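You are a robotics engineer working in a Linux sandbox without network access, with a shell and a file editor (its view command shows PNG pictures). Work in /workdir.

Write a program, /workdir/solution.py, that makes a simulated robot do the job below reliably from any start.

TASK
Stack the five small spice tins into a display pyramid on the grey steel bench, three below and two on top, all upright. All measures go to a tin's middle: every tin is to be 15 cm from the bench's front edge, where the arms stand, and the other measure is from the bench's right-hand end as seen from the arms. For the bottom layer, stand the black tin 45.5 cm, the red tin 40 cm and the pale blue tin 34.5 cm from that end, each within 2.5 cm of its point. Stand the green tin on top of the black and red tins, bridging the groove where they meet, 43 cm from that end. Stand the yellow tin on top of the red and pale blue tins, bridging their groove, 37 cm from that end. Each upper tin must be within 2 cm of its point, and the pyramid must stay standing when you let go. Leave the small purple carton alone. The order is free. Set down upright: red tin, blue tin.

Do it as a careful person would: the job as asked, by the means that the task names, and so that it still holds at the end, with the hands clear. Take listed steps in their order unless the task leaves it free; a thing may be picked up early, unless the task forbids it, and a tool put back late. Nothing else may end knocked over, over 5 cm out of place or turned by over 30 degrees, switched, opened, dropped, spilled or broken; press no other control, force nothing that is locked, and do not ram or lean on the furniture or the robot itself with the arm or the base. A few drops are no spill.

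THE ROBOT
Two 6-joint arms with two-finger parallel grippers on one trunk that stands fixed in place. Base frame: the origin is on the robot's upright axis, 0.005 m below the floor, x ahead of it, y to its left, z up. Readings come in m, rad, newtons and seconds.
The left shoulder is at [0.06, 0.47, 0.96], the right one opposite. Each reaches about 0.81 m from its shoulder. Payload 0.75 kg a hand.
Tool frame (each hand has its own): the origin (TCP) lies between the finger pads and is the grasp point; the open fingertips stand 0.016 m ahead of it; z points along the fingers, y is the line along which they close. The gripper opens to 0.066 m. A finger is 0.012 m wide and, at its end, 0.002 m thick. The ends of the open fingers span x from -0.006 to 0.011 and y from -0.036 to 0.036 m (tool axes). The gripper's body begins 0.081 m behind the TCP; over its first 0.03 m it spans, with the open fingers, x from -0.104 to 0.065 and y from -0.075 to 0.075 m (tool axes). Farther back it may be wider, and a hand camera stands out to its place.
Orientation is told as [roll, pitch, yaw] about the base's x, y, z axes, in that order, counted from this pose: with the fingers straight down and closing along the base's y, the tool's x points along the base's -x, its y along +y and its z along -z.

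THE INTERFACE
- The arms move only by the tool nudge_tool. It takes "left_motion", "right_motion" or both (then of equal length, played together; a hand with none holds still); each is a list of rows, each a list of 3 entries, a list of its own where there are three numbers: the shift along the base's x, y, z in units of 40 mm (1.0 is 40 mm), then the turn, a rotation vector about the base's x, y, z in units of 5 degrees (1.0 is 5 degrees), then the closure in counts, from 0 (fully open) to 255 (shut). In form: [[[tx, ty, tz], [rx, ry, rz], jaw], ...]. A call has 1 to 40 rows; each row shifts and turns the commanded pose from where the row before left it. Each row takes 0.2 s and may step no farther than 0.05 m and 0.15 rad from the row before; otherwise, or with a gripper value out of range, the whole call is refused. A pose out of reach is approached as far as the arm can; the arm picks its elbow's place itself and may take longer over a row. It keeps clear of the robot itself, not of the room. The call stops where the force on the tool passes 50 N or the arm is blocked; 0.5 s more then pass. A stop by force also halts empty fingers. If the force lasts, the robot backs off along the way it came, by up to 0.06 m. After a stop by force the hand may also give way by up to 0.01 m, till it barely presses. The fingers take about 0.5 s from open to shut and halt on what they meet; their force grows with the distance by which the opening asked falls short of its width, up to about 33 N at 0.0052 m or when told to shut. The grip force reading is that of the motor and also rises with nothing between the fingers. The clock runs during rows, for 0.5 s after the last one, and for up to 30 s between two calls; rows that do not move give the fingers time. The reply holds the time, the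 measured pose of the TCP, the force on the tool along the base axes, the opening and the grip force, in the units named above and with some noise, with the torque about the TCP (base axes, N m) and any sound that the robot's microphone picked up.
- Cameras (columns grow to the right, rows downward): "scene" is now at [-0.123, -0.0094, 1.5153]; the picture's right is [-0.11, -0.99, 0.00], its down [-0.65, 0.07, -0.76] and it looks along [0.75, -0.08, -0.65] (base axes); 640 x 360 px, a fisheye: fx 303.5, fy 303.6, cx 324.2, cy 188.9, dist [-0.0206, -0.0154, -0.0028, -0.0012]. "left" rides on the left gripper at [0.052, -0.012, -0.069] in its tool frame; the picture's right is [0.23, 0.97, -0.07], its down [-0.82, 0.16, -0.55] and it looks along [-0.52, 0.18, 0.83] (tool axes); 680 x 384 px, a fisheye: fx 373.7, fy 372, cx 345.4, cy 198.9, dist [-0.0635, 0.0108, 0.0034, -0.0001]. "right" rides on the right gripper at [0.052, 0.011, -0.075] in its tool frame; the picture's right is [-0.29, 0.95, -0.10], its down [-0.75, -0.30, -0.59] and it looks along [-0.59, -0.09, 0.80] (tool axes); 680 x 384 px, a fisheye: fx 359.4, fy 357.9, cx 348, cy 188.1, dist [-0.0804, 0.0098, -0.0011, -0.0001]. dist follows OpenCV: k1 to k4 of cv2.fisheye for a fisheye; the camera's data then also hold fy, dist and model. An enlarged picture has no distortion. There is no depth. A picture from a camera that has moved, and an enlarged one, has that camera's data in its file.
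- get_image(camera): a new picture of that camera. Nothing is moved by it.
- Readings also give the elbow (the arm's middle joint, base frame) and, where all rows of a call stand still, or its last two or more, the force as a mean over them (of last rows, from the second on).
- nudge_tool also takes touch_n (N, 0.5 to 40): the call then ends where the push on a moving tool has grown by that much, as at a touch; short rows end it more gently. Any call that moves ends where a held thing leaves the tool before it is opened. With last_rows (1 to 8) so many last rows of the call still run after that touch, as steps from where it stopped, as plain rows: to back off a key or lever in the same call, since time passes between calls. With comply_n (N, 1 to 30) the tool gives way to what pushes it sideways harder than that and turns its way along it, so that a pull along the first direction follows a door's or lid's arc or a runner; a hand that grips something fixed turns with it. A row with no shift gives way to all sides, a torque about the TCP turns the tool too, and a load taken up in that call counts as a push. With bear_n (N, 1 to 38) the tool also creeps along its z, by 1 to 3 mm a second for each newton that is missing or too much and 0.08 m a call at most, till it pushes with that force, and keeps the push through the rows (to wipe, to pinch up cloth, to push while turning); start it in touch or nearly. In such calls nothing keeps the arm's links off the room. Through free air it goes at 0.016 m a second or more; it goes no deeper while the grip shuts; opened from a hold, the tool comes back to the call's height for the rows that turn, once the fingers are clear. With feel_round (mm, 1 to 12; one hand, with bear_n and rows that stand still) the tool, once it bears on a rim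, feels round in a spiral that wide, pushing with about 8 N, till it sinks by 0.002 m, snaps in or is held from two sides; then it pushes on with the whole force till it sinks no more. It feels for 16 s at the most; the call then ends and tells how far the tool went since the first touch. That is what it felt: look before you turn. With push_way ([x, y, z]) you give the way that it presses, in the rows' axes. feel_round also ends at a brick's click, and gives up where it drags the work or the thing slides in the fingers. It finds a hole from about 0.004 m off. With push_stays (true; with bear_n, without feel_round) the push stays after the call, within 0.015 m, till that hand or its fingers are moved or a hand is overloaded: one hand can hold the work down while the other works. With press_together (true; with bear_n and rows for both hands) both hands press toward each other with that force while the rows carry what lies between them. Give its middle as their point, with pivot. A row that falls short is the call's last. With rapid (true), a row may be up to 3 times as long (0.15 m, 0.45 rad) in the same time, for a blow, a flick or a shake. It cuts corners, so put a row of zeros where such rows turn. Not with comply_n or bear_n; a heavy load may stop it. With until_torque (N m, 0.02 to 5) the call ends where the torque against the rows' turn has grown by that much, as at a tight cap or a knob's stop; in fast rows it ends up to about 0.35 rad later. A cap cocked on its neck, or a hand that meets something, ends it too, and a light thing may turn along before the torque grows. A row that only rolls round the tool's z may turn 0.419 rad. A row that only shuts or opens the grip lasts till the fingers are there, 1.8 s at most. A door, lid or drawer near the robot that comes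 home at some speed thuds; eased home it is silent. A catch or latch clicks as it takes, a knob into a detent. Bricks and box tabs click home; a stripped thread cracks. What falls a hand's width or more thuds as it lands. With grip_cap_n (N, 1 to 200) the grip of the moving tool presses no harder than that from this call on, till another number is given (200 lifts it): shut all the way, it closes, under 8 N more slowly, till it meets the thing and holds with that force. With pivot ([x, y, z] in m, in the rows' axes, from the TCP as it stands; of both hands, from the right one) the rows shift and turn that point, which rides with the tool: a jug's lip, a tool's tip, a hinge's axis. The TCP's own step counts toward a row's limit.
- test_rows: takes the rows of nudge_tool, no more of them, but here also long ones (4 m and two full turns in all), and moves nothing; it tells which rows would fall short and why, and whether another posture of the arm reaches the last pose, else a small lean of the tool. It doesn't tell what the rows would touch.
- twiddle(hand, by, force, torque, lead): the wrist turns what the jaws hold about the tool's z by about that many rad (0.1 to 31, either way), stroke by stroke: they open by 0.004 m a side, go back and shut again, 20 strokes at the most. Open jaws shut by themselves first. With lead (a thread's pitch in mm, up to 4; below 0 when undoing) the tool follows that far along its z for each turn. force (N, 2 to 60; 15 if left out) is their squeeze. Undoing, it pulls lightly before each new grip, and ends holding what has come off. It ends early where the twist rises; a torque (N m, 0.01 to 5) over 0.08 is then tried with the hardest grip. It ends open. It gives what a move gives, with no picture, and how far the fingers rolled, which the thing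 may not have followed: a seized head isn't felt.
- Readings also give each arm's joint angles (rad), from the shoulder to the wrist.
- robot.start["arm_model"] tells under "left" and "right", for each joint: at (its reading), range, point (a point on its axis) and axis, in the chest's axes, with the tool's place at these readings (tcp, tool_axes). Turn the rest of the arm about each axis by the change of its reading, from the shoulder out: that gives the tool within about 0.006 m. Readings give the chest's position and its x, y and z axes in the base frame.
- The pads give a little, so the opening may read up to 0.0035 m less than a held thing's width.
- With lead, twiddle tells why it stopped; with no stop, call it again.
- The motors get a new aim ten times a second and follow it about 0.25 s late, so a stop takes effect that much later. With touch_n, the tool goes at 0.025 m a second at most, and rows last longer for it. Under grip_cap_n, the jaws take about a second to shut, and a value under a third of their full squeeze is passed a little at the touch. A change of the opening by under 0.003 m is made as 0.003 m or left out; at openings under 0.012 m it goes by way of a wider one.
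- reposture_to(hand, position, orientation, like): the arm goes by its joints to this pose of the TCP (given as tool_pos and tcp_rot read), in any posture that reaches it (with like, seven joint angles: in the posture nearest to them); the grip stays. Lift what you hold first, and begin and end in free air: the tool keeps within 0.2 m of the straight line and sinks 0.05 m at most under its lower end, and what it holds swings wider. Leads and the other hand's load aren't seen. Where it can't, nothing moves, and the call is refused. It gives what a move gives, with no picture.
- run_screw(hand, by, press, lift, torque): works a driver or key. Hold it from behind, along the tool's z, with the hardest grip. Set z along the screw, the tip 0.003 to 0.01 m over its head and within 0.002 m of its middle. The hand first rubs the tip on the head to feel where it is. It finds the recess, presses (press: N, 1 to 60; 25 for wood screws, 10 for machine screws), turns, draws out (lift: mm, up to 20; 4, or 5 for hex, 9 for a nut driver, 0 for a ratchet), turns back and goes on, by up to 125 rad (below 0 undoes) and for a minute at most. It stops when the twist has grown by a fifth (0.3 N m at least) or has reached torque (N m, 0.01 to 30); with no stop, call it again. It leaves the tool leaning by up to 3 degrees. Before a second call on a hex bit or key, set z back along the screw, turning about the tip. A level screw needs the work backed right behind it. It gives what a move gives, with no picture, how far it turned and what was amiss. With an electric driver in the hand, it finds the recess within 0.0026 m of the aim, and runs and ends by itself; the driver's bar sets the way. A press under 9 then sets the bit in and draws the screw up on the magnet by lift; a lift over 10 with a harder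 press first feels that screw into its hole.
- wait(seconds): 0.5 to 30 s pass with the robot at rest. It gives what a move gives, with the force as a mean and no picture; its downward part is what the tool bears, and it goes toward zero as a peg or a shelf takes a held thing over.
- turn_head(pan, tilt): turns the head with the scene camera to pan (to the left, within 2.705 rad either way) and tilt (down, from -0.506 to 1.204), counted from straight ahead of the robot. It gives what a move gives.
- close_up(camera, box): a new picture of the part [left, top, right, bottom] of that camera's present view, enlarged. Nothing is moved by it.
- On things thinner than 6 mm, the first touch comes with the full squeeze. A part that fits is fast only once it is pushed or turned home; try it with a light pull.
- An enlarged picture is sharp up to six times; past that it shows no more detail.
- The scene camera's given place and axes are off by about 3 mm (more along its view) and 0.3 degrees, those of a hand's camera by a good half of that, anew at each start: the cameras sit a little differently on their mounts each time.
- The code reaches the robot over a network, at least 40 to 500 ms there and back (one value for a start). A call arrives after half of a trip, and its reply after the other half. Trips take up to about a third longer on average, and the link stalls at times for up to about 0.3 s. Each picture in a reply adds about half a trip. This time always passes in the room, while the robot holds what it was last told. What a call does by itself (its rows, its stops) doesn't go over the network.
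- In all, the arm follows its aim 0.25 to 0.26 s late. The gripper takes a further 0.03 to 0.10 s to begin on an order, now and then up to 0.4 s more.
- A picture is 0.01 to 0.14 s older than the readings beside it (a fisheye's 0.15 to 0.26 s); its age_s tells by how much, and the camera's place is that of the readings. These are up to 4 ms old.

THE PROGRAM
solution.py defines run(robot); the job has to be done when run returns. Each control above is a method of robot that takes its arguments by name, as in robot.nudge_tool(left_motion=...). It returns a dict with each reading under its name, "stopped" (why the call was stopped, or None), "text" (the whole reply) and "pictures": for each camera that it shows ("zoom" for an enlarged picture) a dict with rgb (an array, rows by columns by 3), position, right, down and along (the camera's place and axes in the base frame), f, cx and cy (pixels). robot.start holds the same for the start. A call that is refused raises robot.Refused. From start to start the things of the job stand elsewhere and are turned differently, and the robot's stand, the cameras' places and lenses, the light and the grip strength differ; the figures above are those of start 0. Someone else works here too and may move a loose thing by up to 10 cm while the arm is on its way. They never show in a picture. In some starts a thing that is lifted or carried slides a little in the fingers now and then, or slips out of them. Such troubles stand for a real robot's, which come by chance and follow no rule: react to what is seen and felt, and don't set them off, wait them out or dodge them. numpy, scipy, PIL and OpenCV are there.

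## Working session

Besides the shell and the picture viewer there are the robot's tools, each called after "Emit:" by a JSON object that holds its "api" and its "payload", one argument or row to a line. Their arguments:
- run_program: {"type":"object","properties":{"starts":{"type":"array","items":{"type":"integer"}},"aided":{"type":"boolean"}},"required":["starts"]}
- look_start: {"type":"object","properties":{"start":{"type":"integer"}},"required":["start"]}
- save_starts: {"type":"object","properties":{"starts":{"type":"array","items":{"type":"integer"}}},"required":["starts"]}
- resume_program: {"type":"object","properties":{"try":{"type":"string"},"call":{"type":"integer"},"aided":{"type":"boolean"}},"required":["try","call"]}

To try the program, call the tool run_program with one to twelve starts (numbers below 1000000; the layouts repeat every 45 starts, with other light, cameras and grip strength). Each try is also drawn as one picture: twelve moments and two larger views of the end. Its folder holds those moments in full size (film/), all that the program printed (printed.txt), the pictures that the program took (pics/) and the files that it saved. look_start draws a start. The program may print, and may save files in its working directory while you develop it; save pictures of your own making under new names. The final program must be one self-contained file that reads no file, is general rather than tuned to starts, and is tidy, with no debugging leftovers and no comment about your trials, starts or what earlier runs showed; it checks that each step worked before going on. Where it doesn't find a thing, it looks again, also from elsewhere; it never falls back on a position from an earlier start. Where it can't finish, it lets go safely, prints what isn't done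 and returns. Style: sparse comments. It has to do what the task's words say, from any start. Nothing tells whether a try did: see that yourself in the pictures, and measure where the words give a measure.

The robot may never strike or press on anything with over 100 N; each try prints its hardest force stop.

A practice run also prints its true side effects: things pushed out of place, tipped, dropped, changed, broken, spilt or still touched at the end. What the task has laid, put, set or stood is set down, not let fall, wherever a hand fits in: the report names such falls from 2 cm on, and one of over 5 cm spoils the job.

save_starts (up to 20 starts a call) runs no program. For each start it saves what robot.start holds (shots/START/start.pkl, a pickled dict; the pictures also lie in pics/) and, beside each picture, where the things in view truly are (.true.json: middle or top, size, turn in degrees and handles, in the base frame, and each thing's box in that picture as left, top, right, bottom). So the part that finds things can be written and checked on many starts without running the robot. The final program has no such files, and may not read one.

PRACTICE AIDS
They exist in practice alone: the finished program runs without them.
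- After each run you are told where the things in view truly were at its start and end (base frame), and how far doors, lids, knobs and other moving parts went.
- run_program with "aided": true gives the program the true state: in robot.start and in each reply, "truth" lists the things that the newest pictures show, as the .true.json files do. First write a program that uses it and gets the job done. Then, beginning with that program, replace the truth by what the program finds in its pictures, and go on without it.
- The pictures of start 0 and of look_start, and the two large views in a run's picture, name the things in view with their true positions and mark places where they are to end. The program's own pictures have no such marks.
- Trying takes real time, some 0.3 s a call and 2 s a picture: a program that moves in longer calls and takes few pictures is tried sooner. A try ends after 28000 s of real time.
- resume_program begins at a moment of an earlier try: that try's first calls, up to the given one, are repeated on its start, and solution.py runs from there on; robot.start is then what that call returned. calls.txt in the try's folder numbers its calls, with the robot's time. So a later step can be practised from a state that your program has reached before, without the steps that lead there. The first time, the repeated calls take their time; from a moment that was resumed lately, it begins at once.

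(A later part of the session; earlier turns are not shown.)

View /workdir/v/a.png

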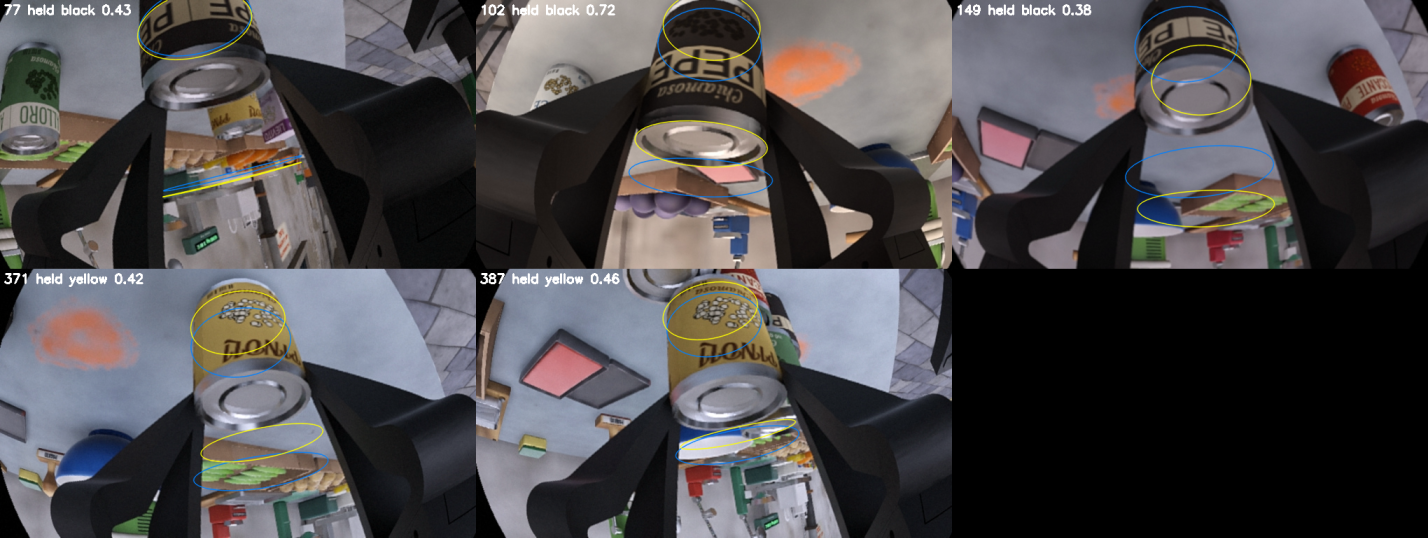

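```bash
cd /workdir && wc -l src/*.py && cat src/a_vision.py src/b_tins.py
```

```text
  102 src/a_vision.py
  182 src/b_tins.py
   59 src/c_bench.py
   87 src/d_scene.py
  276 src/e_arm.py
  169 src/f_plan.py
  314 src/g_job.py
   63 src/z_dev.py
 1252 total
"""Stack five spice tins into a 3 + 2 pyramid on the bench."""
from dataclasses import dataclass, replace

import cv2
import numpy as np
from scipy import ndimage
from scipy.spatial.transform import Rotation

UP = np.array([0.0, 0.0, 1.0])

# The job, in building order: distance from the bench's right end, and the tins underneath.
FROM_FRONT = 0.15
PYRAMID = {"black": (0.455, ()), "red": (0.40, ()), "blue": (0.345, ()),
           "green": (0.43, ("black", "red")), "yellow": (0.37, ("red", "blue"))}


class Trouble(Exception):
    """A step did not go as planned."""


# ---------------------------------------------------------------- geometry and pictures

def unit(v):
    return v / (np.linalg.norm(v, axis=-1, keepdims=True) + 1e-12)


def turn(rotvec):
    return Rotation.from_rotvec(rotvec).as_matrix()


def turn_between(a, b):
    axis = np.cross(a, b)
    return unit(axis) * np.arctan2(np.linalg.norm(axis), a @ b)


def turn_onto(axes, goal):
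    return Rotation.from_matrix(goal @ axes.T).as_rotvec()


def heading(angle):
    return np.stack([np.cos(angle), np.sin(angle), np.zeros_like(angle)], -1)


def sample(image, pixels):
    """Bilinear samples at pixel positions of any shape; zero outside the image."""
    flat = pixels.reshape(-1, 2).astype(np.float32)
    grid = np.pad(flat, ((0, -len(flat) % 256), (0, 0))).reshape(-1, 256, 2)
    values = cv2.remap(image, grid, None, cv2.INTER_LINEAR)
    return values.reshape(grid.size // 2, -1)[:len(flat)].reshape(pixels.shape[:-1] + image.shape[2:])


def edge_field(image, sigma):
    """Edge direction as a doubled-angle vector whose length saturates at 1."""
    smooth = cv2.GaussianBlur(image, (0, 0), sigma)
    gy, gx = np.gradient(smooth * sigma, axis=(0, 1))
    xx, xy, yy = (gx * gx).mean(-1), (gx * gy).mean(-1), (gy * gy).mean(-1)
    size = np.sqrt(xx + yy) + 1e-6
    return (np.dstack([xx - yy, 2 * xy]) / (size * (size + 0.02))[..., None]).astype(np.float32)


class View:
    """A picture with its camera."""

    def __init__(self, picture):
        self.position = np.array(picture["position"], float)
        self.axes = np.array([picture[k] for k in ("right", "down", "along")], float)
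        self.focal = np.array([picture["f"], picture.get("fy", picture["f"])])
        self.middle = np.array([picture["cx"], picture["cy"]]) - 0.5
        self.dist = picture.get("dist")
        self.image = np.log(picture["rgb"].astype(np.float32) + 20)
        self.frame = np.pad(np.ones(np.array(self.image.shape[:2]) - 6, np.float32), 3)
        self.unexplained = self.frame.copy()
        self.fields = {}

    def project(self, points):
        local = (points - self.position) @ self.axes.T
        if self.dist is None:
            return self.middle + self.focal * local[..., :2] / local[..., 2:]
        off = np.linalg.norm(local[..., :2], axis=-1, keepdims=True) + 1e-12
        angle = np.arctan2(off, local[..., 2:])
        angle = angle * np.polyval([*self.dist[::-1], 1], angle * angle)
        return self.middle + self.focal * local[..., :2] * angle / off

    def inside(self, pixels):
        return sample(self.frame, pixels) > 0.5

    def visible(self, pixels):
        return sample(self.unexplained, pixels) > 0.5

    def cover(self, points):
        cv2.fillConvexPoly(self.unexplained, cv2.convexHull(self.project(points).round().astype(np.int32)), 0)

    def field(self, sigma):
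        if sigma not in self.fields:
            self.fields[sigma] = edge_field(self.image, sigma)
        return self.fields[sigma]

    def edges(self, pixels, normals, sigma):
        """How well the picture has an edge across each normal, from -1 to 1."""
        field = sample(self.field(sigma), pixels)
        nx, ny = normals[..., 0], normals[..., 1]
        return field[..., 0] * (nx * nx - ny * ny) + field[..., 1] * 2 * nx * ny


# ---------------------------------------------------------------- tins in pictures

SLENDERNESS = 2.58  # a tin's height in radii

# Three bands of each label against the bench's grey, as logarithms: brightness, red/green, blue/green.
BANDS = ((0.38, 0.28), (0.22, 0.06), (0.0, -0.38))
LABELS = {"black": ((-0.9, 0.11, -0.09), (-0.09, 0.11, -0.16), (-1.13, 0.1, -0.04)),
          "red": ((-0.69, 0.93, -0.12), (0.02, 0.21, -0.16), (-0.89, 0.98, -0.15)),
          "blue": ((0.09, -0.02, 0.0), (0.02, -0.03, 0.01), (-0.04, -0.01, -0.01)),
          "green": ((0.1, 0.03, -0.13), (-0.54, -0.19, -0.34), (-0.7, -0.2, -0.32)),
          "yellow": ((-0.2, 0.22, -0.5), (-0.12, 0.18, -0.5), (-0.25, 0.18, -0.49))}


@dataclass
class Tin:
    centre: np.ndarray
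    axis: np.ndarray
    radius: float
    score: float = 0.0

    @property
    def height(self):
        return SLENDERNESS * self.radius

    @property
    def upright(self):
        return self.axis[2] > 0.9

    def moved(self, rotation, shift):
        return replace(self, centre=rotation @ self.centre + shift, axis=rotation @ self.axis)

    def rims(self, levels=(-0.5, 0.5), count=24):
        across = unit(np.cross(self.axis, np.eye(3)[np.abs(self.axis).argmin()]))
        ring = self.radius * turn(np.arange(count)[:, None] * 2 * np.pi / count * self.axis) @ across
        return np.vstack([self.centre + level * self.height * self.axis + ring for level in levels])

    def distance(self, points):
        offset = points - self.centre
        along = offset @ self.axis
        out = np.sqrt(np.maximum((offset * offset).sum(-1) - along * along, 0)) - self.radius
        over = np.abs(along) - self.height / 2
        return np.hypot(out.clip(0), over.clip(0)) + np.minimum(np.maximum(out, over), 0)


def outline_table():
    """Rows: share of the visible half-angle, fixed angle, radius, level, runs along the axis."""
    rows = []
    for radius, level, count in ((0.99, 0.5, 16), (0.99, 0.417, 16), (0.985, -0.412, 16), (0.945, -0.5, 10)):
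        rows += [(share, 0, radius, level, 0) for share in np.linspace(-0.88, 0.88, count)]
    for radius, level, count in ((0.99, 0.5, 12), (0.895, 0.5, 18), (0.85, 0.458, 14)):
        rows += [(0, angle, radius, level, 0) for angle in np.linspace(1.4, 2 * np.pi - 1.4, count)]
    for radius in (0.48, 0.595):
        rows += [(0, angle, radius, 0.455, 0) for angle in np.arange(14) * np.pi / 7]
    for share in (-1, 1):
        rows += [(share, 0, 0.995, level, 1) for level in np.linspace(-0.38, 0.4, 16)]
    return np.array(rows).T


OUTLINE = outline_table()


def surface(eye, centre, axis, radius, table):
    """Points and tangents on cylinders (any leading shape) as seen from eye."""
    share, fixed, ratio, level, lengthwise = table
    centre, axis, radius = centre[..., None, :], axis[..., None, :], np.asarray(radius)[..., None]
    across = eye - centre
    across = across - (across * axis).sum(-1, keepdims=True) * axis
    limit = np.arccos(np.minimum(radius / np.linalg.norm(across, axis=-1), 1))
    near = unit(across)
    side = np.cross(axis, near)
    angle = (share * limit + fixed)[..., None]
    cos, sin = np.cos(angle), np.sin(angle)
    points = centre + radius[..., None] * (ratio[:, None] * (cos * near + sin * side)
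                                           + SLENDERNESS * level[:, None] * axis)
    return points, np.where(lengthwise[:, None] > 0, axis, cos * side - sin * near)


def outline(view, centre, axis, radius):
    """Pixels, normals and visibility of the edges that a tin should show."""
    points, tangents = surface(view.position, centre, axis, radius, OUTLINE)
    pixels = view.project(points)
    way = unit(view.project(points + 1e-4 * tangents) - pixels)
    lid_shows = ((view.position - centre) * axis).sum(-1) > (SLENDERNESS / 2 + 1) * radius
    return pixels, way[..., ::-1] * [1, -1], view.visible(pixels) & (lid_shows[..., None] | (OUTLINE[0] != 0))


def outline_score(view, centre, axis, radius, sigma=0.8):
    pixels, normals, shown = outline(view, centre, axis, radius)
    return (view.edges(pixels, normals, sigma) * shown).sum(-1) / np.maximum(shown.sum(-1), 80)


def freedoms(shifts=(), turns=(), lever=(0, 0, 0), growths=()):
    """Ways in which a tin may differ from a guess, each at its likely size; lever leads from the pivot to the tin."""
    return np.array([[*s, 0, 0, 0, 0] for s in shifts] + [[*np.cross(t, lever), *t, 0] for t in turns]
                    + [[0, 0, 0, 0, 0, 0, g] for g in growths])


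def varied(tin, change):
    return tin.centre + change[..., :3], turn(change[..., 3:6]) @ tin.axis, tin.radius + change[..., 6]


def fit_tin(view, tin, ways, reach):
    """Pull a tin's outline onto the picture's edges, from up to reach pixels away."""
    amounts = np.zeros(len(ways))
    nudges = np.vstack([amounts, 0.01 * np.eye(len(ways))])
    for width in (*np.geomspace(reach, 1, 6), 1, 1):
        pixels, normals, shown = outline(view, *varied(tin, (amounts + nudges) @ ways))
        slopes = ((pixels[1:] - pixels[0]) * normals[0]).sum(-1) / 0.01
        steps = np.linspace(-2.5, 2.5, 21) * width
        probes = pixels[0, :, None] + steps[:, None] * normals[0, :, None]
        pull = view.edges(probes, normals[0, :, None], 0.8).clip(0) ** 4 * np.exp(-0.5 * (steps / width) ** 2)
        offsets = (pull * steps).sum(1) / (pull.sum(1) + 1e-9)
        weights = shown[0] * pull.max(1) ** 0.25 / (width ** 2 + 2 * offsets ** 2)
        amounts += np.linalg.solve((slopes * weights) @ slopes.T + np.eye(len(ways)),
                                   slopes @ (weights * offsets) - amounts)
    fitted = varied(tin, amounts @ ways)
    return Tin(*fitted, float(outline_score(view, *fitted)))


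def search_tin(view, guess, ways, sigma, count, fits=6):
    """The best fit among many variations of a guess."""
    random = np.random.default_rng(0)
    amounts = np.zeros((1, len(ways)))
    for spread in (1.0, 0.25):
        trials = amounts[np.arange(count) % len(amounts)] + random.normal(0, spread, (count, len(ways)))
        amounts = np.vstack([amounts, trials])
        scores = np.concatenate([outline_score(view, *varied(guess, part @ ways), sigma)
                                 for part in np.array_split(amounts, 1 + count // 300)])
        amounts = amounts[np.argsort(-scores)[:4 * fits]]
    return max((fit_tin(view, Tin(*varied(guess, a @ ways)), ways, 1.5 * sigma) for a in amounts[::4]),
               key=lambda tin: tin.score)


def tin_ahead(view, guess, doubt):
    """Find a tin with a hand camera whose heading is uncertain by doubt (rad)."""
    sight = guess.centre - view.position
    ways = freedoms([*0.004 * np.eye(3), 0.04 * sight], doubt * np.eye(3), sight)
    rough = search_tin(view, guess, ways, 2.0, 4000, 8)
    return search_tin(view, rough, freedoms([*0.001 * np.eye(3), 0.03 * sight], 0.035 * np.eye(3)), 1.0, 1500, 10)


def tin_in_hand(view, guess, tool):
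    """Find a held tin, which may have slid or swung between the pads."""
    ways = freedoms(tool.T * [[0.005], [0.0015], [0.005]], tool.T * [[0.015], [0.1], [0.015]])
    stayed, slid = search_tin(view, guess, 0.2 * ways, 2.0, 400, 3), search_tin(view, guess, ways, 3.0, 3000, 10)
    return fit_tin(view, slid if slid.score > stayed.score + 0.04 else stayed, ways, 2.0)


def lid_candidates(view, bench, floor, radius, count):
    """Tins standing at a height above the bench, wherever the picture shows a lid's rim and ring."""
    step = 0.001
    spans = np.arange(-0.02, 1.3, step)
    top = (floor + SLENDERNESS * radius) * UP
    spans = spans[view.inside(view.project(bench.point(spans, 0.2) + top))]
    grid = bench.point(spans, np.arange(-0.03, 0.32, step)[:, None]) + top
    pixels = view.project(grid)
    field = edge_field(sample(view.image, pixels), 0.8) * view.inside(pixels)[..., None]
    y, x = np.mgrid[-30:31, -30:31] * step
    off, angle = np.hypot(x, y), np.arctan2(y, x)
    ring = np.exp(-0.5 * ((off - 0.95 * radius) / 0.0013) ** 2) + np.exp(-0.5 * ((off - 0.55 * radius) / 0.0025) ** 2)
    votes = sum(cv2.filter2D(field[..., k], -1, ring * wave(2 * angle) / ring.sum())
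                for k, wave in enumerate((np.cos, np.sin)))
    peaks = (votes == ndimage.maximum_filter(votes, 15)) & (votes > 0.1)
    tops = grid[peaks][np.argsort(-votes[peaks])[:count]]
    return [Tin(top - UP * SLENDERNESS * radius / 2, UP, radius) for top in tops]


def label_misfits(view, tin, grey):
    """How far the visible part of a label is from each tin's colours."""
    colours, weights = [], []
    for band in BANDS:
        share, level = (a.ravel() for a in np.meshgrid(np.linspace(-0.7, 0.7, 21), np.linspace(*band, 8)))
        table = share, 0 * share, 0 * share + 0.99, level, 0 * share
        pixels = view.project(surface(view.position, tin.centre, tin.axis, tin.radius, table)[0])
        shown = view.visible(pixels)
        r, g, b = np.median(sample(view.image, pixels[shown] if shown.any() else pixels), axis=0) - grey
        colours.append(((r + g + b) / 3, r - g, b - g))
        weights.append(shown.mean() ** 2 + 1e-3)
    return {name: np.average(np.linalg.norm((np.array(label) - colours) * [0.5, 1, 1], axis=1), weights=weights)
            for name, label in LABELS.items()}
```

```bash
cd /workdir && cat src/c_bench.py src/d_scene.py
```

```text
# ---------------------------------------------------------------- the bench and what is on it

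@dataclass
class Bench:
    """The top's front right corner, and the heading from the front edge to the back."""
    corner: np.ndarray
    yaw: float

    @property
    def axes(self):
        return heading(np.array([self.yaw + np.pi / 2, self.yaw]))

    def point(self, from_end, from_front):
        return self.corner + np.stack(np.broadcast_arrays(from_end, from_front), -1) @ self.axes

    def measures(self, point):
        return (point - self.corner) @ self.axes.T


def line_profile(views, points, way):
    """Edge strength along the direction way at each point."""
    total, count = np.zeros(points.shape[:-1]), np.zeros(points.shape[:-1])
    for view in views:
        pixels = view.project(points)
        normals = unit(view.project(points + 1e-3 * way) - pixels)[..., ::-1] * [1, -1]
        seen = view.inside(pixels)
        total += view.edges(pixels, normals, 1.0) * seen
        count += seen
    return total / np.maximum(count, 1)


def find_bench(views, level):
    """The front edge is the uppermost of the long lines along the bench; the end is square to it."""
    origin = np.array([0.0, 0.0, level])
    depths, spans = np.arange(0.2, 0.66, 0.001), np.arange(-0.4, 0.5, 0.006)

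    def front_profile(yaw):
        frame = Bench(origin, yaw)
        return line_profile(views, frame.point(spans, depths[:, None]), frame.axes[0]).mean(1)

    yaw = 0.0
    for step, count in ((0.006, 45), (0.0006, 8)):
        yaw = max(yaw + step * np.arange(-count, count + 1), key=lambda a: (front_profile(a).clip(0) ** 4).sum())
    profile = front_profile(yaw)
    profile -= ndimage.grey_opening(profile, 15)
    strongest = profile.argmax()
    lines = [k for k in range(strongest, min(strongest + 75, len(depths)))
             if profile[k] > 0.08 and profile[k] == profile[max(k - 6, 0):k + 7].max()]
    if not lines:
        return None
    around = slice(max(lines[-1] - 4, 0), lines[-1] + 5)
    frame = Bench(Bench(origin, yaw).point(0, np.average(depths[around], weights=profile[around])), yaw)

    ends = np.arange(-0.9, -0.25, 0.001)
    side = line_profile(views, frame.point(ends[:, None], np.arange(0.005, 0.45, 0.003)), frame.axes[1])
    side = np.minimum(side[:, :55].mean(1), side.mean(1))
    return Bench(frame.point(ends[side.argmax()], 0), yaw) if side.max() > 0.2 else None


class Scene:
    """What close-ups of the bench's front strip show: tins by name, the carton, and bare places."""

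    STEP = 0.004

    def __init__(self, views, bench, radius, expected, size_doubt=0.0):
        self.views, self.bench, self.radius = views, bench, radius
        self.grid = bench.point(np.arange(0, 1.2, self.STEP)[:, None], np.arange(0, 0.34, self.STEP))
        self.greys = [self.bench_grey(view) for view in views]
        self.tins = {}
        self.name_tins(self.standing_candidates(expected, size_doubt))
        self.carton = self.find_carton()
        self.room = self.bare_distances()

    def bench_grey(self, view):
        pixels = view.project(self.grid[:, 3:50])
        return np.median(sample(view.image, pixels[view.inside(pixels)]), axis=0)

    def standing_candidates(self, expected, size_doubt):
        ways = freedoms(0.003 * np.eye(3)[:2], growths=[size_doubt])
        floors = (0,) if size_doubt else (0, SLENDERNESS * self.radius)
        candidates = []
        for k, view in enumerate(self.views):
            guesses = [tin for floor in floors for tin in lid_candidates(view, self.bench, floor, self.radius, 8)]
            for guess in guesses + [tin for tin in expected if tin.upright]:
                if view.inside(view.project(guess.rims())).all():
                    candidates.append((k, search_tin(view, guess, ways, 1.2, 150, 2), ways))
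        return candidates

    def name_tins(self, candidates):
        """Take the most convincing candidate first, so that tins behind it are judged by what shows of them."""
        while len(self.tins) < len(LABELS):
            options = []
            for k, tin, ways in candidates:
                if all(other.distance(tin.centre) > 0.7 * self.radius for other in self.tins.values()):
                    score = outline_score(self.views[k], tin.centre, tin.axis, tin.radius)
                    misfits = label_misfits(self.views[k], tin, self.greys[k])
                    options += [(score - 0.6 * max(misfit - 0.1, 0), name, k, tin, ways)
                                for name, misfit in misfits.items() if name not in self.tins]
            options = [option for option in options if option[0] > 0.3]
            if not options:
                return
            value, name, k, tin, ways = max(options, key=lambda option: option[0])
            self.tins[name] = replace(fit_tin(self.views[k], tin, ways, 1.5), score=value)
            for view in self.views:
                view.cover(self.tins[name].rims())

    def find_carton(self):
        """An upright cylinder that holds the carton, found by its purple band."""
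        grid = self.grid[:, :55] + 0.045 * UP
        purple = np.zeros(grid.shape[:2], bool)
        for view, grey in zip(self.views, self.greys):
            pixels = view.project(grid)
            r, g, b = np.moveaxis(sample(view.image, pixels) - grey, -1, 0)
            purple |= (r - g > 0.25) & (b - g > 0.2) & view.visible(pixels)
        patches, count = ndimage.label(ndimage.binary_dilation(purple, iterations=2))
        sizes = np.bincount(patches[purple], minlength=count + 1)
        if sizes.max() < 10:
            return None
        middle = grid[purple & (patches == sizes.argmax())].mean(0)
        middle += 0.015 * unit((middle - self.views[0].position) * [1, 1, 0])
        return Tin(middle + (0.02 - SLENDERNESS * 0.045 / 2) * UP, UP, 0.045)

    def bare_distances(self):
        """For each place on the bench, the distance to the nearest thing that is not a tin."""
        busy = np.zeros(self.grid.shape[:2], bool)
        for view in self.views:
            strong = (np.linalg.norm(view.field(2.0), axis=-1) > 0.6) * cv2.erode(view.unexplained, np.ones((21, 21)))
            busy |= sample(cv2.dilate(strong, np.ones((5, 5))), view.project(self.grid)) > 0.5
        busy[:, :4] = False
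        patches, _ = ndimage.label(busy)
        busy &= np.bincount(patches.ravel())[patches] > 20
        busy[:, -1] = True
        return ndimage.distance_transform_edt(~busy) * self.STEP

    def room_at(self, points):
        cells = np.clip((self.bench.measures(points) / self.STEP).round().astype(int), 0, np.array(self.room.shape) - 1)
        return self.room[cells[..., 0], cells[..., 1]]

    def obstacles(self, *without):
        return [tin for name, tin in self.tins.items() if name not in without] + ([self.carton] if self.carton else [])

    def standing_at(self, from_end, from_front, layer=0):
        return Tin(self.bench.point(from_end, from_front) + (layer + 0.5) * SLENDERNESS * self.radius * UP,
                   UP, self.radius)
```

```bash
cd /workdir && cat src/e_arm.py src/f_plan.py
```

```text
# ---------------------------------------------------------------- the arms
# A pose is (x, y, z, yaw, tilt): the fingers close on a level line and lean by tilt from straight down toward yaw.

OPEN, SHUT, FULL_GAP = 0, 255, 0.066
SWING_FRICTION = 0.0025  # rad by which the first joint lags
SHOULDER_SAG, SHOULDER_FRICTION = 0.044, 0.044  # the second joint's lag for each metre that the wrist stands out


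def tool_axes(poses):
    tilt = poses[..., 4:]
    y = heading(poses[..., 3] + np.pi / 2)
    z = np.sin(tilt) * heading(poses[..., 3]) - np.cos(tilt) * UP
    return np.stack([np.cross(y, z), y, z], -1)


def shifted(poses, shift):
    return np.concatenate([poses[..., :3] + shift, poses[..., 3:]], -1)


def steps_through(poses, pace):
    """Poses for successive rows, easing in and out of each corner."""
    steps = [poses[0][None]]
    for a, b in zip(poses, poses[1:]):
        rows = max(np.linalg.norm((b - a)[:3]) / pace, np.linalg.norm((b - a)[3:]) / 0.13)
        shares = np.linspace(0, 1, int(np.ceil(1.4 * rows)) + 1)[1:, None]
        steps.append(a + (b - a) * (0.3 * shares + 0.35 * (1 - np.cos(np.pi * shares))))
    return np.vstack(steps)


class Calibration:
    """Kalman filter for the errors between the arms' readings and the scene camera's map.

    States, in units of their likely size: the map's scale, the scene camera's mount (6),
    then for each arm its joint offsets (6), sag (2) and hand camera mount (3).
    """

    def __init__(self, eye):
        self.eye = eye
        self.state, self.covariance = np.zeros(29), np.eye(29)

    def effects(self, arm, point, axes):
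        """Turn and shift of the tool that each state causes."""
        effects = np.zeros((29, 6))
        ray = point - self.eye
        mount = np.vstack([0.003 * np.eye(3), np.cross(0.005 * np.eye(3), ray)])
        effects[:7, 3:] = [0.015 * ray, *(mount - np.outer(mount[:, 2] / ray[2], ray))]
        joints = np.array([[*axis, *np.cross(axis, point - pivot)] for pivot, axis in arm.joints(point, axes)])
        own = effects[7:18] if arm.side == "left" else effects[18:]
        own[:6] = joints * np.radians([1, 1, 1.2, 2.5, 2, 3])[:, None]
        own[6:8] = joints[1:3] * joints[1:3, 5:] * 0.015
        own[8:, 3:] = 0.0025 * axes.T
        return effects

    def true_pose(self, arm, point, axes):
        error = self.state @ self.effects(arm, point, axes)
        return point + error[3:], turn(error[:3]) @ axes

    def read_pose(self, arm, point, axes):
        read = point, axes
        for _ in range(3):
            error = self.state @ self.effects(arm, *read)
            read = point - error[3:], turn(-error[:3]) @ axes
        return read

    def update(self, slopes, misses):
        spread = slopes @ self.covariance @ slopes.T + np.eye(len(misses))
        surprise = misses @ np.linalg.solve(spread, misses)
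        note("surprise", round(surprise, 1), misses.round(1))  #DEV
        spread *= max(1.0, surprise / 20) ** 2
        gain = np.linalg.solve(spread, slopes @ self.covariance).T
        self.state += gain @ misses
        self.covariance -= gain @ slopes @ self.covariance

    def trust_fingertips(self, arm, pose):
        """The joint offsets turn the hand much more than they shift it."""
        slopes = self.effects(arm, pose[:3], tool_axes(pose))[:, 3:].T / 0.005
        slopes[:, :7] = 0
        self.update(slopes, -slopes @ self.state)

    def observe(self, arm, reading, in_tool, mapped):
        """Learn from a tin whose place is known both in the tool's frame and on the map."""
        point, axes = self.true_pose(arm, *reading)
        seen = in_tool.moved(axes, point)
        effects = self.effects(arm, *reading)
        place = effects[:, 3:] + np.cross(effects[:, :3], (seen.centre + mapped.centre) / 2 - point)
        lean = np.cross(effects[:, :3], (seen.axis + mapped.axis) / 2)
        self.update(np.vstack([place.T / 0.0015, lean.T / 0.015]),
                    np.r_[(mapped.centre - seen.centre) / 0.0015, (mapped.axis - seen.axis) / 0.015])

    def take_scale(self):
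        """The factor that brings the map to its true size; the caller applies it."""
        scale, self.state[0] = 1 / (1 + 0.015 * self.state[0]), 0
        return scale


class Arm:
    def __init__(self, robot, side, calibration):
        self.robot, self.side, self.calibration = robot, side, calibration
        self.readings = robot.start
        model = robot.start["arm_model"][side]
        chain = np.array([model["point"][1], model["point"][3], model["point"][5], model["tcp"]])
        self.shoulder = chain[0] + robot.start["chest position"]
        self.upper_arm, self.forearm, self.hand = np.linalg.norm(np.diff(chain, axis=0), axis=1)
        self.stretch = self.upper_arm + self.forearm - 0.003
        self.command = point, axes = self.reading()
        camera = robot.start["pictures"][side]
        self.camera = (np.array(camera["position"]) - 0.006 * np.array(camera["along"]) - point) @ axes
        self.pose = self.measured_pose()
        self.trim, self.twist = np.zeros(3), np.zeros(3)
        self.sliding = np.zeros(2)  # which way the first two joints last went, from -1 to 1
        self.jaw = OPEN
        self.held = None

    def reading(self):
        rotation = Rotation.from_euler("xyz", self.readings[self.side + "_tcp_rot"]).as_matrix()
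        return np.array(self.readings[self.side + "_tool_pos"]), rotation @ np.diag([-1.0, 1.0, -1.0])

    def tool(self):
        return self.calibration.true_pose(self, *self.reading())

    def bearing(self, points):
        offset = points - self.shoulder
        return np.arctan2(offset[..., 1], offset[..., 0])

    def nearest_yaw(self, points, yaw):
        return self.bearing(points) + (yaw - self.bearing(points) + np.pi) % (2 * np.pi) - np.pi

    def measured_pose(self):
        point, axes = self.tool()
        yaw = self.nearest_yaw(point, np.arctan2(-axes[0, 1], axes[1, 1]))
        return np.array([*point, yaw, np.arctan2(axes[:, 2] @ heading(yaw), -axes[2, 2])])

    def gap(self):
        return self.readings[self.side + "_finger_gap"]

    def joints(self, points, axes):
        """Pivot and axis of each of the six joints, with the elbow up."""
        wrist = points - self.hand * axes[..., 2]
        way = unit(wrist - self.shoulder)
        span = np.minimum(np.linalg.norm(wrist - self.shoulder, axis=-1, keepdims=True), self.stretch)
        hinge = unit(np.cross(UP, way))
        along = (self.upper_arm ** 2 - self.forearm ** 2 + span ** 2) / (2 * span)
        elbow = self.shoulder + along * way + np.sqrt(self.upper_arm ** 2 - along ** 2) * np.cross(way, hinge)
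        forearm = unit(wrist - elbow)
        return ((self.shoulder, UP), (self.shoulder, hinge), (elbow, hinge), (wrist, forearm),
                (wrist, unit(np.cross(forearm, axes[..., 2]))), (wrist, axes[..., 2]))

    def drift(self):
        """How far the map lies from the readings at a typical working pose."""
        pose = self.working_pose()
        effects = self.calibration.effects(self, pose[:3], tool_axes(pose))
        return self.calibration.state[:7] @ effects[:7, 3:]

    def working_pose(self):
        yaw = -0.6 * np.sign(self.shoulder[1])
        return np.array([*(self.shoulder + 0.55 * heading(yaw)), yaw, 0.4])

    def spare_reach(self, poses):
        """Reach left over at each pose; negative where the arm cannot take it."""
        axes = tool_axes(poses)
        _, (_, hinge), _, (wrist, forearm), (_, bend), _ = self.joints(poses[..., :3] - self.drift(), axes)
        fold = (forearm * axes[..., 2]).sum(-1)
        turnable = ((fold > np.cos(2.08)) & (fold < np.cos(0.25)) & ((hinge * bend).sum(-1) > np.cos(2.0))
                    & ((bend * axes[..., 1]).sum(-1) > np.cos(2.75)))
        return np.where(turnable, self.stretch - np.linalg.norm(wrist - self.shoulder, axis=-1), -1)

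    def drawn_in(self, points, axes, spare=0.0):
        """Points moved level toward the shoulder as far as it takes to reach them."""
        wrist = points - self.hand * axes[..., 2] - self.shoulder
        level = wrist * [1, 1, 0]
        limit = np.sqrt((self.stretch - spare) ** 2 - wrist[..., 2:] ** 2)
        return points - unit(level) * (np.linalg.norm(level, axis=-1, keepdims=True) - limit).clip(0)

    def reachable(self, poses):
        points = poses[..., :3] - self.drift()
        return shifted(poses, self.drawn_in(points, tool_axes(poses), 0.003) - points)

    def balls(self, gap):
        """The hand as balls (x, y, z, radius) in the tool's frame."""
        balls = [(*self.camera, 0.015), (-0.085, 0, -0.112, 0.033), (0, 0, -0.13, 0.04)]
        balls += [(0, y, -0.1, 0.026) for y in np.linspace(-0.056, 0.056, 5)]
        for z, width, radius in ((0.013, 0.005, 0.003), (0.002, 0.006, 0.005), (-0.012, 0.009, 0.007),
                                 (-0.028, 0.012, 0.01), (-0.045, 0.016, 0.013), (-0.065, 0.008, 0.015)):
            balls += [(0.001 + x * width, y * (gap / 2 + radius), z, radius) for x in (-1, 1) for y in (-1, 1)]
        return np.array(balls)

    def send(self, rows):
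        """Tells why the rows were cut short, if they were."""
        for first in range(0, len(rows), 40):
            self.readings = self.robot.nudge_tool(**{self.side + "_motion": rows[first:first + 40]})
            if self.held and self.gap() < 1.5 * self.held.radius:
                self.held = None
                return "the tin has left the fingers"
            if self.readings["stopped"] or "out of reach" in self.readings["text"]:
                return self.readings["stopped"] or "out of reach"
        return None

    def follow(self, points, axes, rest, shoulder_rests=False):
        """Play a path, turned about the shoulder by as much as its two joints will lag."""
        _, (_, hinge), (elbow, _), (wrist, _), _, _ = self.joints(points, axes)
        sliding = [self.sliding]
        for change in np.diff([self.bearing(wrist) / 0.0005, elbow[:, 2] / 0.0005]).T:
            sliding.append(np.clip(sliding[-1] + change, -1, 1) * [1, not shoulder_rests])
        swing, rise = np.array(sliding).T[..., None]
        lever = np.linalg.norm((wrist - self.shoulder)[:, :2], axis=1, keepdims=True)
        lead = Rotation.from_rotvec(UP * SWING_FRICTION * swing - hinge * lever * (SHOULDER_SAG + SHOULDER_FRICTION * rise))
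        turns = lead * Rotation.from_matrix(axes)
        shifts, spins = np.diff(lead.apply(points - self.shoulder), axis=0), (turns[1:] * turns[:-1].inv()).as_rotvec()
        rows = []
        for shift, spin in zip(shifts, spins):
            parts = int(max(np.linalg.norm(shift) / 0.048, np.linalg.norm(spin) / 0.145)) + 1
            rows += [[(shift / parts / 0.04).tolist(), (np.degrees(spin) / parts / 5).tolist(), self.jaw]] * parts
        why = self.send(rows + [[[0, 0, 0], [0, 0, 0], self.jaw]] * rest)
        if why:
            note(self.readings["text"][-400:])  #DEV
            self.command, self.pose = self.reading(), self.measured_pose()
            self.sliding = sliding[np.linalg.norm(points - self.command[0], axis=1).argmin()]
            self.trim, self.twist = np.zeros(3), np.zeros(3)
            raise Trouble(f"{self.side} arm: {why}")
        self.command, self.sliding = (points[-1], axes[-1]), sliding[-1]
        trace(self)  #DEV

    def move(self, *poses, pace=0.04, rest=1):
        steps = steps_through([self.pose, *poses], pace)
        steps = np.vstack([steps, steps[-1:]]) if len(steps) == 1 else steps
        read = [self.calibration.read_pose(self, step[:3], axes) for step, axes in zip(steps, tool_axes(steps))]
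        points, axes = (np.array(part) for part in zip(*read))
        axes = turn(self.twist) @ axes
        points = self.drawn_in(points + self.trim, axes)
        fading = np.linspace(1, 0, len(steps))[:, None]
        axes = turn(fading * turn_onto(axes[0], self.command[1])) @ axes
        points += fading * (self.command[0] - points[0])
        points[1:] = self.drawn_in(points[1:], axes[1:])
        self.pose = poses[-1]
        self.follow(points, axes, rest)
        if len(steps) > 6:
            self.twist = np.clip(self.twist + 0.3 * turn_onto(self.tool()[1], tool_axes(self.pose)), -0.06, 0.06)

    def creep(self, shift):
        """A small shift by the elbow and wrist alone, while friction holds the shoulder."""
        point, axes = self.command
        *_, (wrist, forearm), (_, bend), _ = self.joints(point, axes)
        angle = np.clip(shift @ forearm / (np.cross(wrist - point, bend) @ forearm), -0.05, 0.05)
        shares = np.linspace(0, 1, int(np.linalg.norm(shift) / 0.004) + 2)[:, None]
        self.follow(point + shares * shift, turn(shares * angle * bend) @ axes, 1, shoulder_rests=True)

    def settle(self, level=0.0015, height=0.004):
        """Correct what the soft joints have left, to within these tolerances."""
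        led = np.zeros(3)
        for gain in (1, 1, 0.8, 0.8, 0.6):
            miss = self.pose[:3] - self.tool()[0]
            if np.linalg.norm(miss / [level, level, height]) < 1 or np.linalg.norm(led) > 0.025:
                break
            led += gain * miss
            self.creep(gain * miss)
        if np.linalg.norm((self.pose[:3] - self.tool()[0]) / (np.array([level, level, height]) + 0.004)) > 1:
            raise Trouble(f"{self.side} arm: does not come to its pose")
        self.trim += led

    def grip(self, jaw):
        self.jaw = jaw
        self.send([[[0, 0, 0], [0, 0, 0], value] for value in (60, 90, jaw, jaw)[jaw == OPEN:]])

    def view(self):
        """A hand camera picture, placed on the map."""
        view = View(self.robot.get_image(camera=self.side)["pictures"][self.side])
        (read_point, read_axes), (point, axes) = self.reading(), self.tool()
        view.position = point + axes @ read_axes.T @ (view.position - read_point)
        view.axes = view.axes @ read_axes @ axes.T
        return view

    def in_tool(self, tin):
        point, axes = self.tool()
        return tin.moved(axes.T, -axes.T @ point)


# ---------------------------------------------------------------- planning

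GRIP_ABOVE_MIDDLE = 0.009
FINGER_LIFT = 0.045  # takes the fingertips from a grip to above the lid
GRIP_ANGLES = np.radians(np.arange(10, 66, 5))  # between the fingers and the tin's axis
YAW_OFFSETS = np.radians(np.arange(-90, 91, 10))


@dataclass
class Transfer:
    name: str
    arm: Arm
    target: Tin
    pick: np.ndarray
    put: np.ndarray
    cost: float


def ball_centres(poses, balls):
    return poses[..., None, :3] + balls[:, :3] @ np.swapaxes(tool_axes(poses), -1, -2)


def clearance(poses, balls, obstacles):
    centres = ball_centres(poses, balls)
    gaps = [(thing.distance(centres) - balls[:, 3]).min(-1) for thing in obstacles]
    return np.min(gaps + [np.ones(poses.shape[:-1])], axis=0)


def grips(scene, arm, tin, obstacles, margin):
    """For each grip angle, the best hand pose round a tin and its cost (infinite where there is none)."""
    point = tin.centre + GRIP_ABOVE_MIDDLE * tin.axis
    offsets, tilts = np.meshgrid(YAW_OFFSETS, GRIP_ANGLES)
    poses = np.dstack([np.broadcast_to(point, tilts.shape + (3,)), arm.bearing(point) + offsets, tilts])
    spare = np.minimum(arm.spare_reach(poses), arm.spare_reach(shifted(poses, FINGER_LIFT * UP)))
    costs = np.full(tilts.shape, np.inf)
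    able = spare > margin / 2
    if able.any():
        balls = arm.balls(FULL_GAP)
        near = [thing for thing in obstacles if thing.distance(point) < 0.2]
        gaps = np.min([clearance(shifted(poses[able], lift * UP), balls, near) for lift in (0, FINGER_LIFT)], axis=0)
        centres = ball_centres(poses[able], balls)
        heights = centres[..., 2] - balls[:, 3] - scene.bench.corner[2]
        gaps = np.minimum(gaps, heights.min(-1))
        clutter = np.maximum(scene.room_at(centres) - balls[:, 3], heights - 0.04).min(-1)
        costs[able] = np.where(gaps > margin, ((0.022 - gaps).clip(0) / 0.006) ** 2, np.inf)
        costs[able] += ((0.01 - clutter).clip(0) / 0.01) ** 2
    costs += ((0.02 - spare).clip(0) / 0.012) ** 2 + ((tilts - 0.4) / 0.35) ** 2 + (offsets / 0.9) ** 2
    best = np.arange(len(costs)), costs.argmin(1)
    return costs[best], poses[best]


class Planner:
    """Chooses the next transfer that brings a tin nearer to its target."""

    def __init__(self, scene, arms, margin):
        self.scene, self.arms, self.margin = scene, arms, margin
        self.known = {}

    def grips(self, arm, tin, without):
        key = arm.side, tin.centre.tobytes(), tin.axis.tobytes(), without
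            self.known[key] = grips(self.scene, arm, tin, self.scene.obstacles(*without), self.margin)

    def direct(self, name, source, target, *ignored):
        options = []
        for arm in self.arms:
            pick_costs, picks = self.grips(arm, source, (name, *ignored))
            if np.isfinite(pick_costs).any():
                put_costs, puts = self.grips(arm, target, (name, *ignored))
                k = (pick_costs + put_costs).argmin()
                options.append(Transfer(name, arm, target, picks[k], puts[k], pick_costs[k] + put_costs[k]))
        return cheapest(options)

    def free_spots(self, name, *keep_off):
        """Bare places away from the pyramid where a tin neither hides another nor is hidden."""
        scene = self.scene
        sites = [scene.standing_at(from_end, FROM_FRONT) for from_end, _ in PYRAMID.values()]
        others = scene.obstacles(name)
        for from_end in np.arange(0.1, 1.0, 0.025):
            for from_front in (0.055, 0.08, 0.11, 0.14):
                spot = scene.standing_at(from_end, from_front)
                gap = min(thing.distance(spot.centre) for thing in (*others, *sites, *keep_off)) - spot.radius
                sight = unit((spot.centre - scene.views[0].position) * [1, 1, 0])
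                hiding = any(thing.distance(spot.centre + way * 0.06 * sight) < 0.015
                             for thing in others for way in (-1, 1))
                if gap > 0.025 and scene.room_at(spot.centre) > 0.035:
                    yield spot, hiding + max(0.06 - gap, 0) / 0.03 + max(0.08 - from_front, 0) / 0.05

    def relay(self, name, target, *ignored):
        """The first half of a move by way of a free spot, for a change of arm or of grip."""
        source, options = self.scene.tins[name], []
        for spot, cost in self.free_spots(name):
            first = self.direct(name, source, spot, *ignored)
            second = first and self.direct(name, spot, target, *ignored)
            if second:
                way = np.linalg.norm(spot.centre - source.centre) + np.linalg.norm(spot.centre - target.centre)
                options.append(replace(first, cost=first.cost + second.cost + cost + 3 * way + 4))
        return cheapest(options)

    def toward(self, name, target, *ignored):
        direct = self.direct(name, self.scene.tins[name], target, *ignored)
        return direct if direct and direct.cost < 6 else cheapest([direct, self.relay(name, target, *ignored)])

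    def aside(self, name, *keep_off):
        source, options = self.scene.tins[name], []
        wide = [replace(tin, radius=0.07) for tin in keep_off]
        for spot, cost in self.free_spots(name, source, *wide):
            move = self.direct(name, source, spot)
            if move:
                options.append(replace(move, cost=move.cost + cost + 5 * np.linalg.norm(spot.centre - source.centre)))
        return cheapest(options)

    def next_transfer(self, name, target, loose):
        tins = self.scene.tins
        for other, tin in tins.items():
            offset = tin.centre - tins[name].centre
            if offset[2] > 1.5 * tin.radius and np.linalg.norm(offset[:2]) < 2 * tin.radius:
                return self.aside(other, target)
            if other != name and tin.distance(target.centre) < tin.radius + (0.012 if other in loose else 0.001):
                return self.aside(other, target)
        transfer = self.toward(name, target)
        if transfer:
            return transfer
        for other in loose:
            close = min(tins[other].distance(end.centre) for end in (tins[name], target)) < 0.13
            if other != name and close and self.toward(name, target, other):
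                transfer = transfer or self.aside(other, tins[name], target)
        return transfer


def cheapest(transfers):
    return min((t for t in transfers if t and np.isfinite(t.cost)), key=lambda t: t.cost, default=None)


def route(scene, arm, goal, obstacles):
    """Corners of a clear way to goal; a tin is carried round other things rather than over them."""
    start, balls = arm.pose, arm.balls(arm.gap())
    if arm.held:
        balls = np.vstack([balls, np.pad(arm.held.rims((-0.5, 0, 0.5), 16), ((0, 0), (0, 1)))])
    needed = min(0.025, clearance(np.array([start, goal]), balls, obstacles).min() - 0.002)
    across = unit(np.cross(UP, (goal - start)[:3]))
    options = []
    for rise in (None, 0, 0.045, 0.075, 0.11):
        ends = [start.copy(), goal.copy()]
        if rise is not None:
            ends[0][2] = ends[1][2] = max(start[2], goal[2]) + rise
        detours = [[shifted(ends[0] + share * (ends[1] - ends[0]), side * across)]
                   for share in (0.1, 0.5, 0.9) for side in (-0.1, -0.05, 0.05, 0.1)] if arm.held else []
        for detour in [[]] + [d for d in detours if 0.045 < scene.bench.measures(d[0][:3])[1] < 0.2]:
            corners = [start, ends[0], *detour, ends[1], goal]
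            steps = arm.reachable(steps_through(corners, 0.02))
            length = np.linalg.norm(np.diff(steps[:, :3], axis=0) * [1, 1, 2], axis=1).sum()
            options.append((length + 100 * max(needed - clearance(steps, balls, obstacles).min(), 0), corners[1:]))
    return min(options, key=lambda option: option[0])[1]


def viewpoint(arm, tin, yaw, tilt, height=0.08):
    """A pose above and behind a tin from which the hand camera has all of it in view."""
    options = []
    for lean in np.arange(min(tilt, 0.5), 1.0, 0.05):
        pose = np.array([*(tin.centre + height * UP), yaw, lean])
        camera = tool_axes(pose) @ arm.camera
        back = (height + camera[2]) * np.tan(min(lean + 0.42, 1.15)) + camera @ heading(yaw)
        options.append(shifted(pose, -back * heading(yaw)))
    options = np.array(options)
    return arm.reachable(options[np.minimum(arm.spare_reach(options), 0).argmax()])
```

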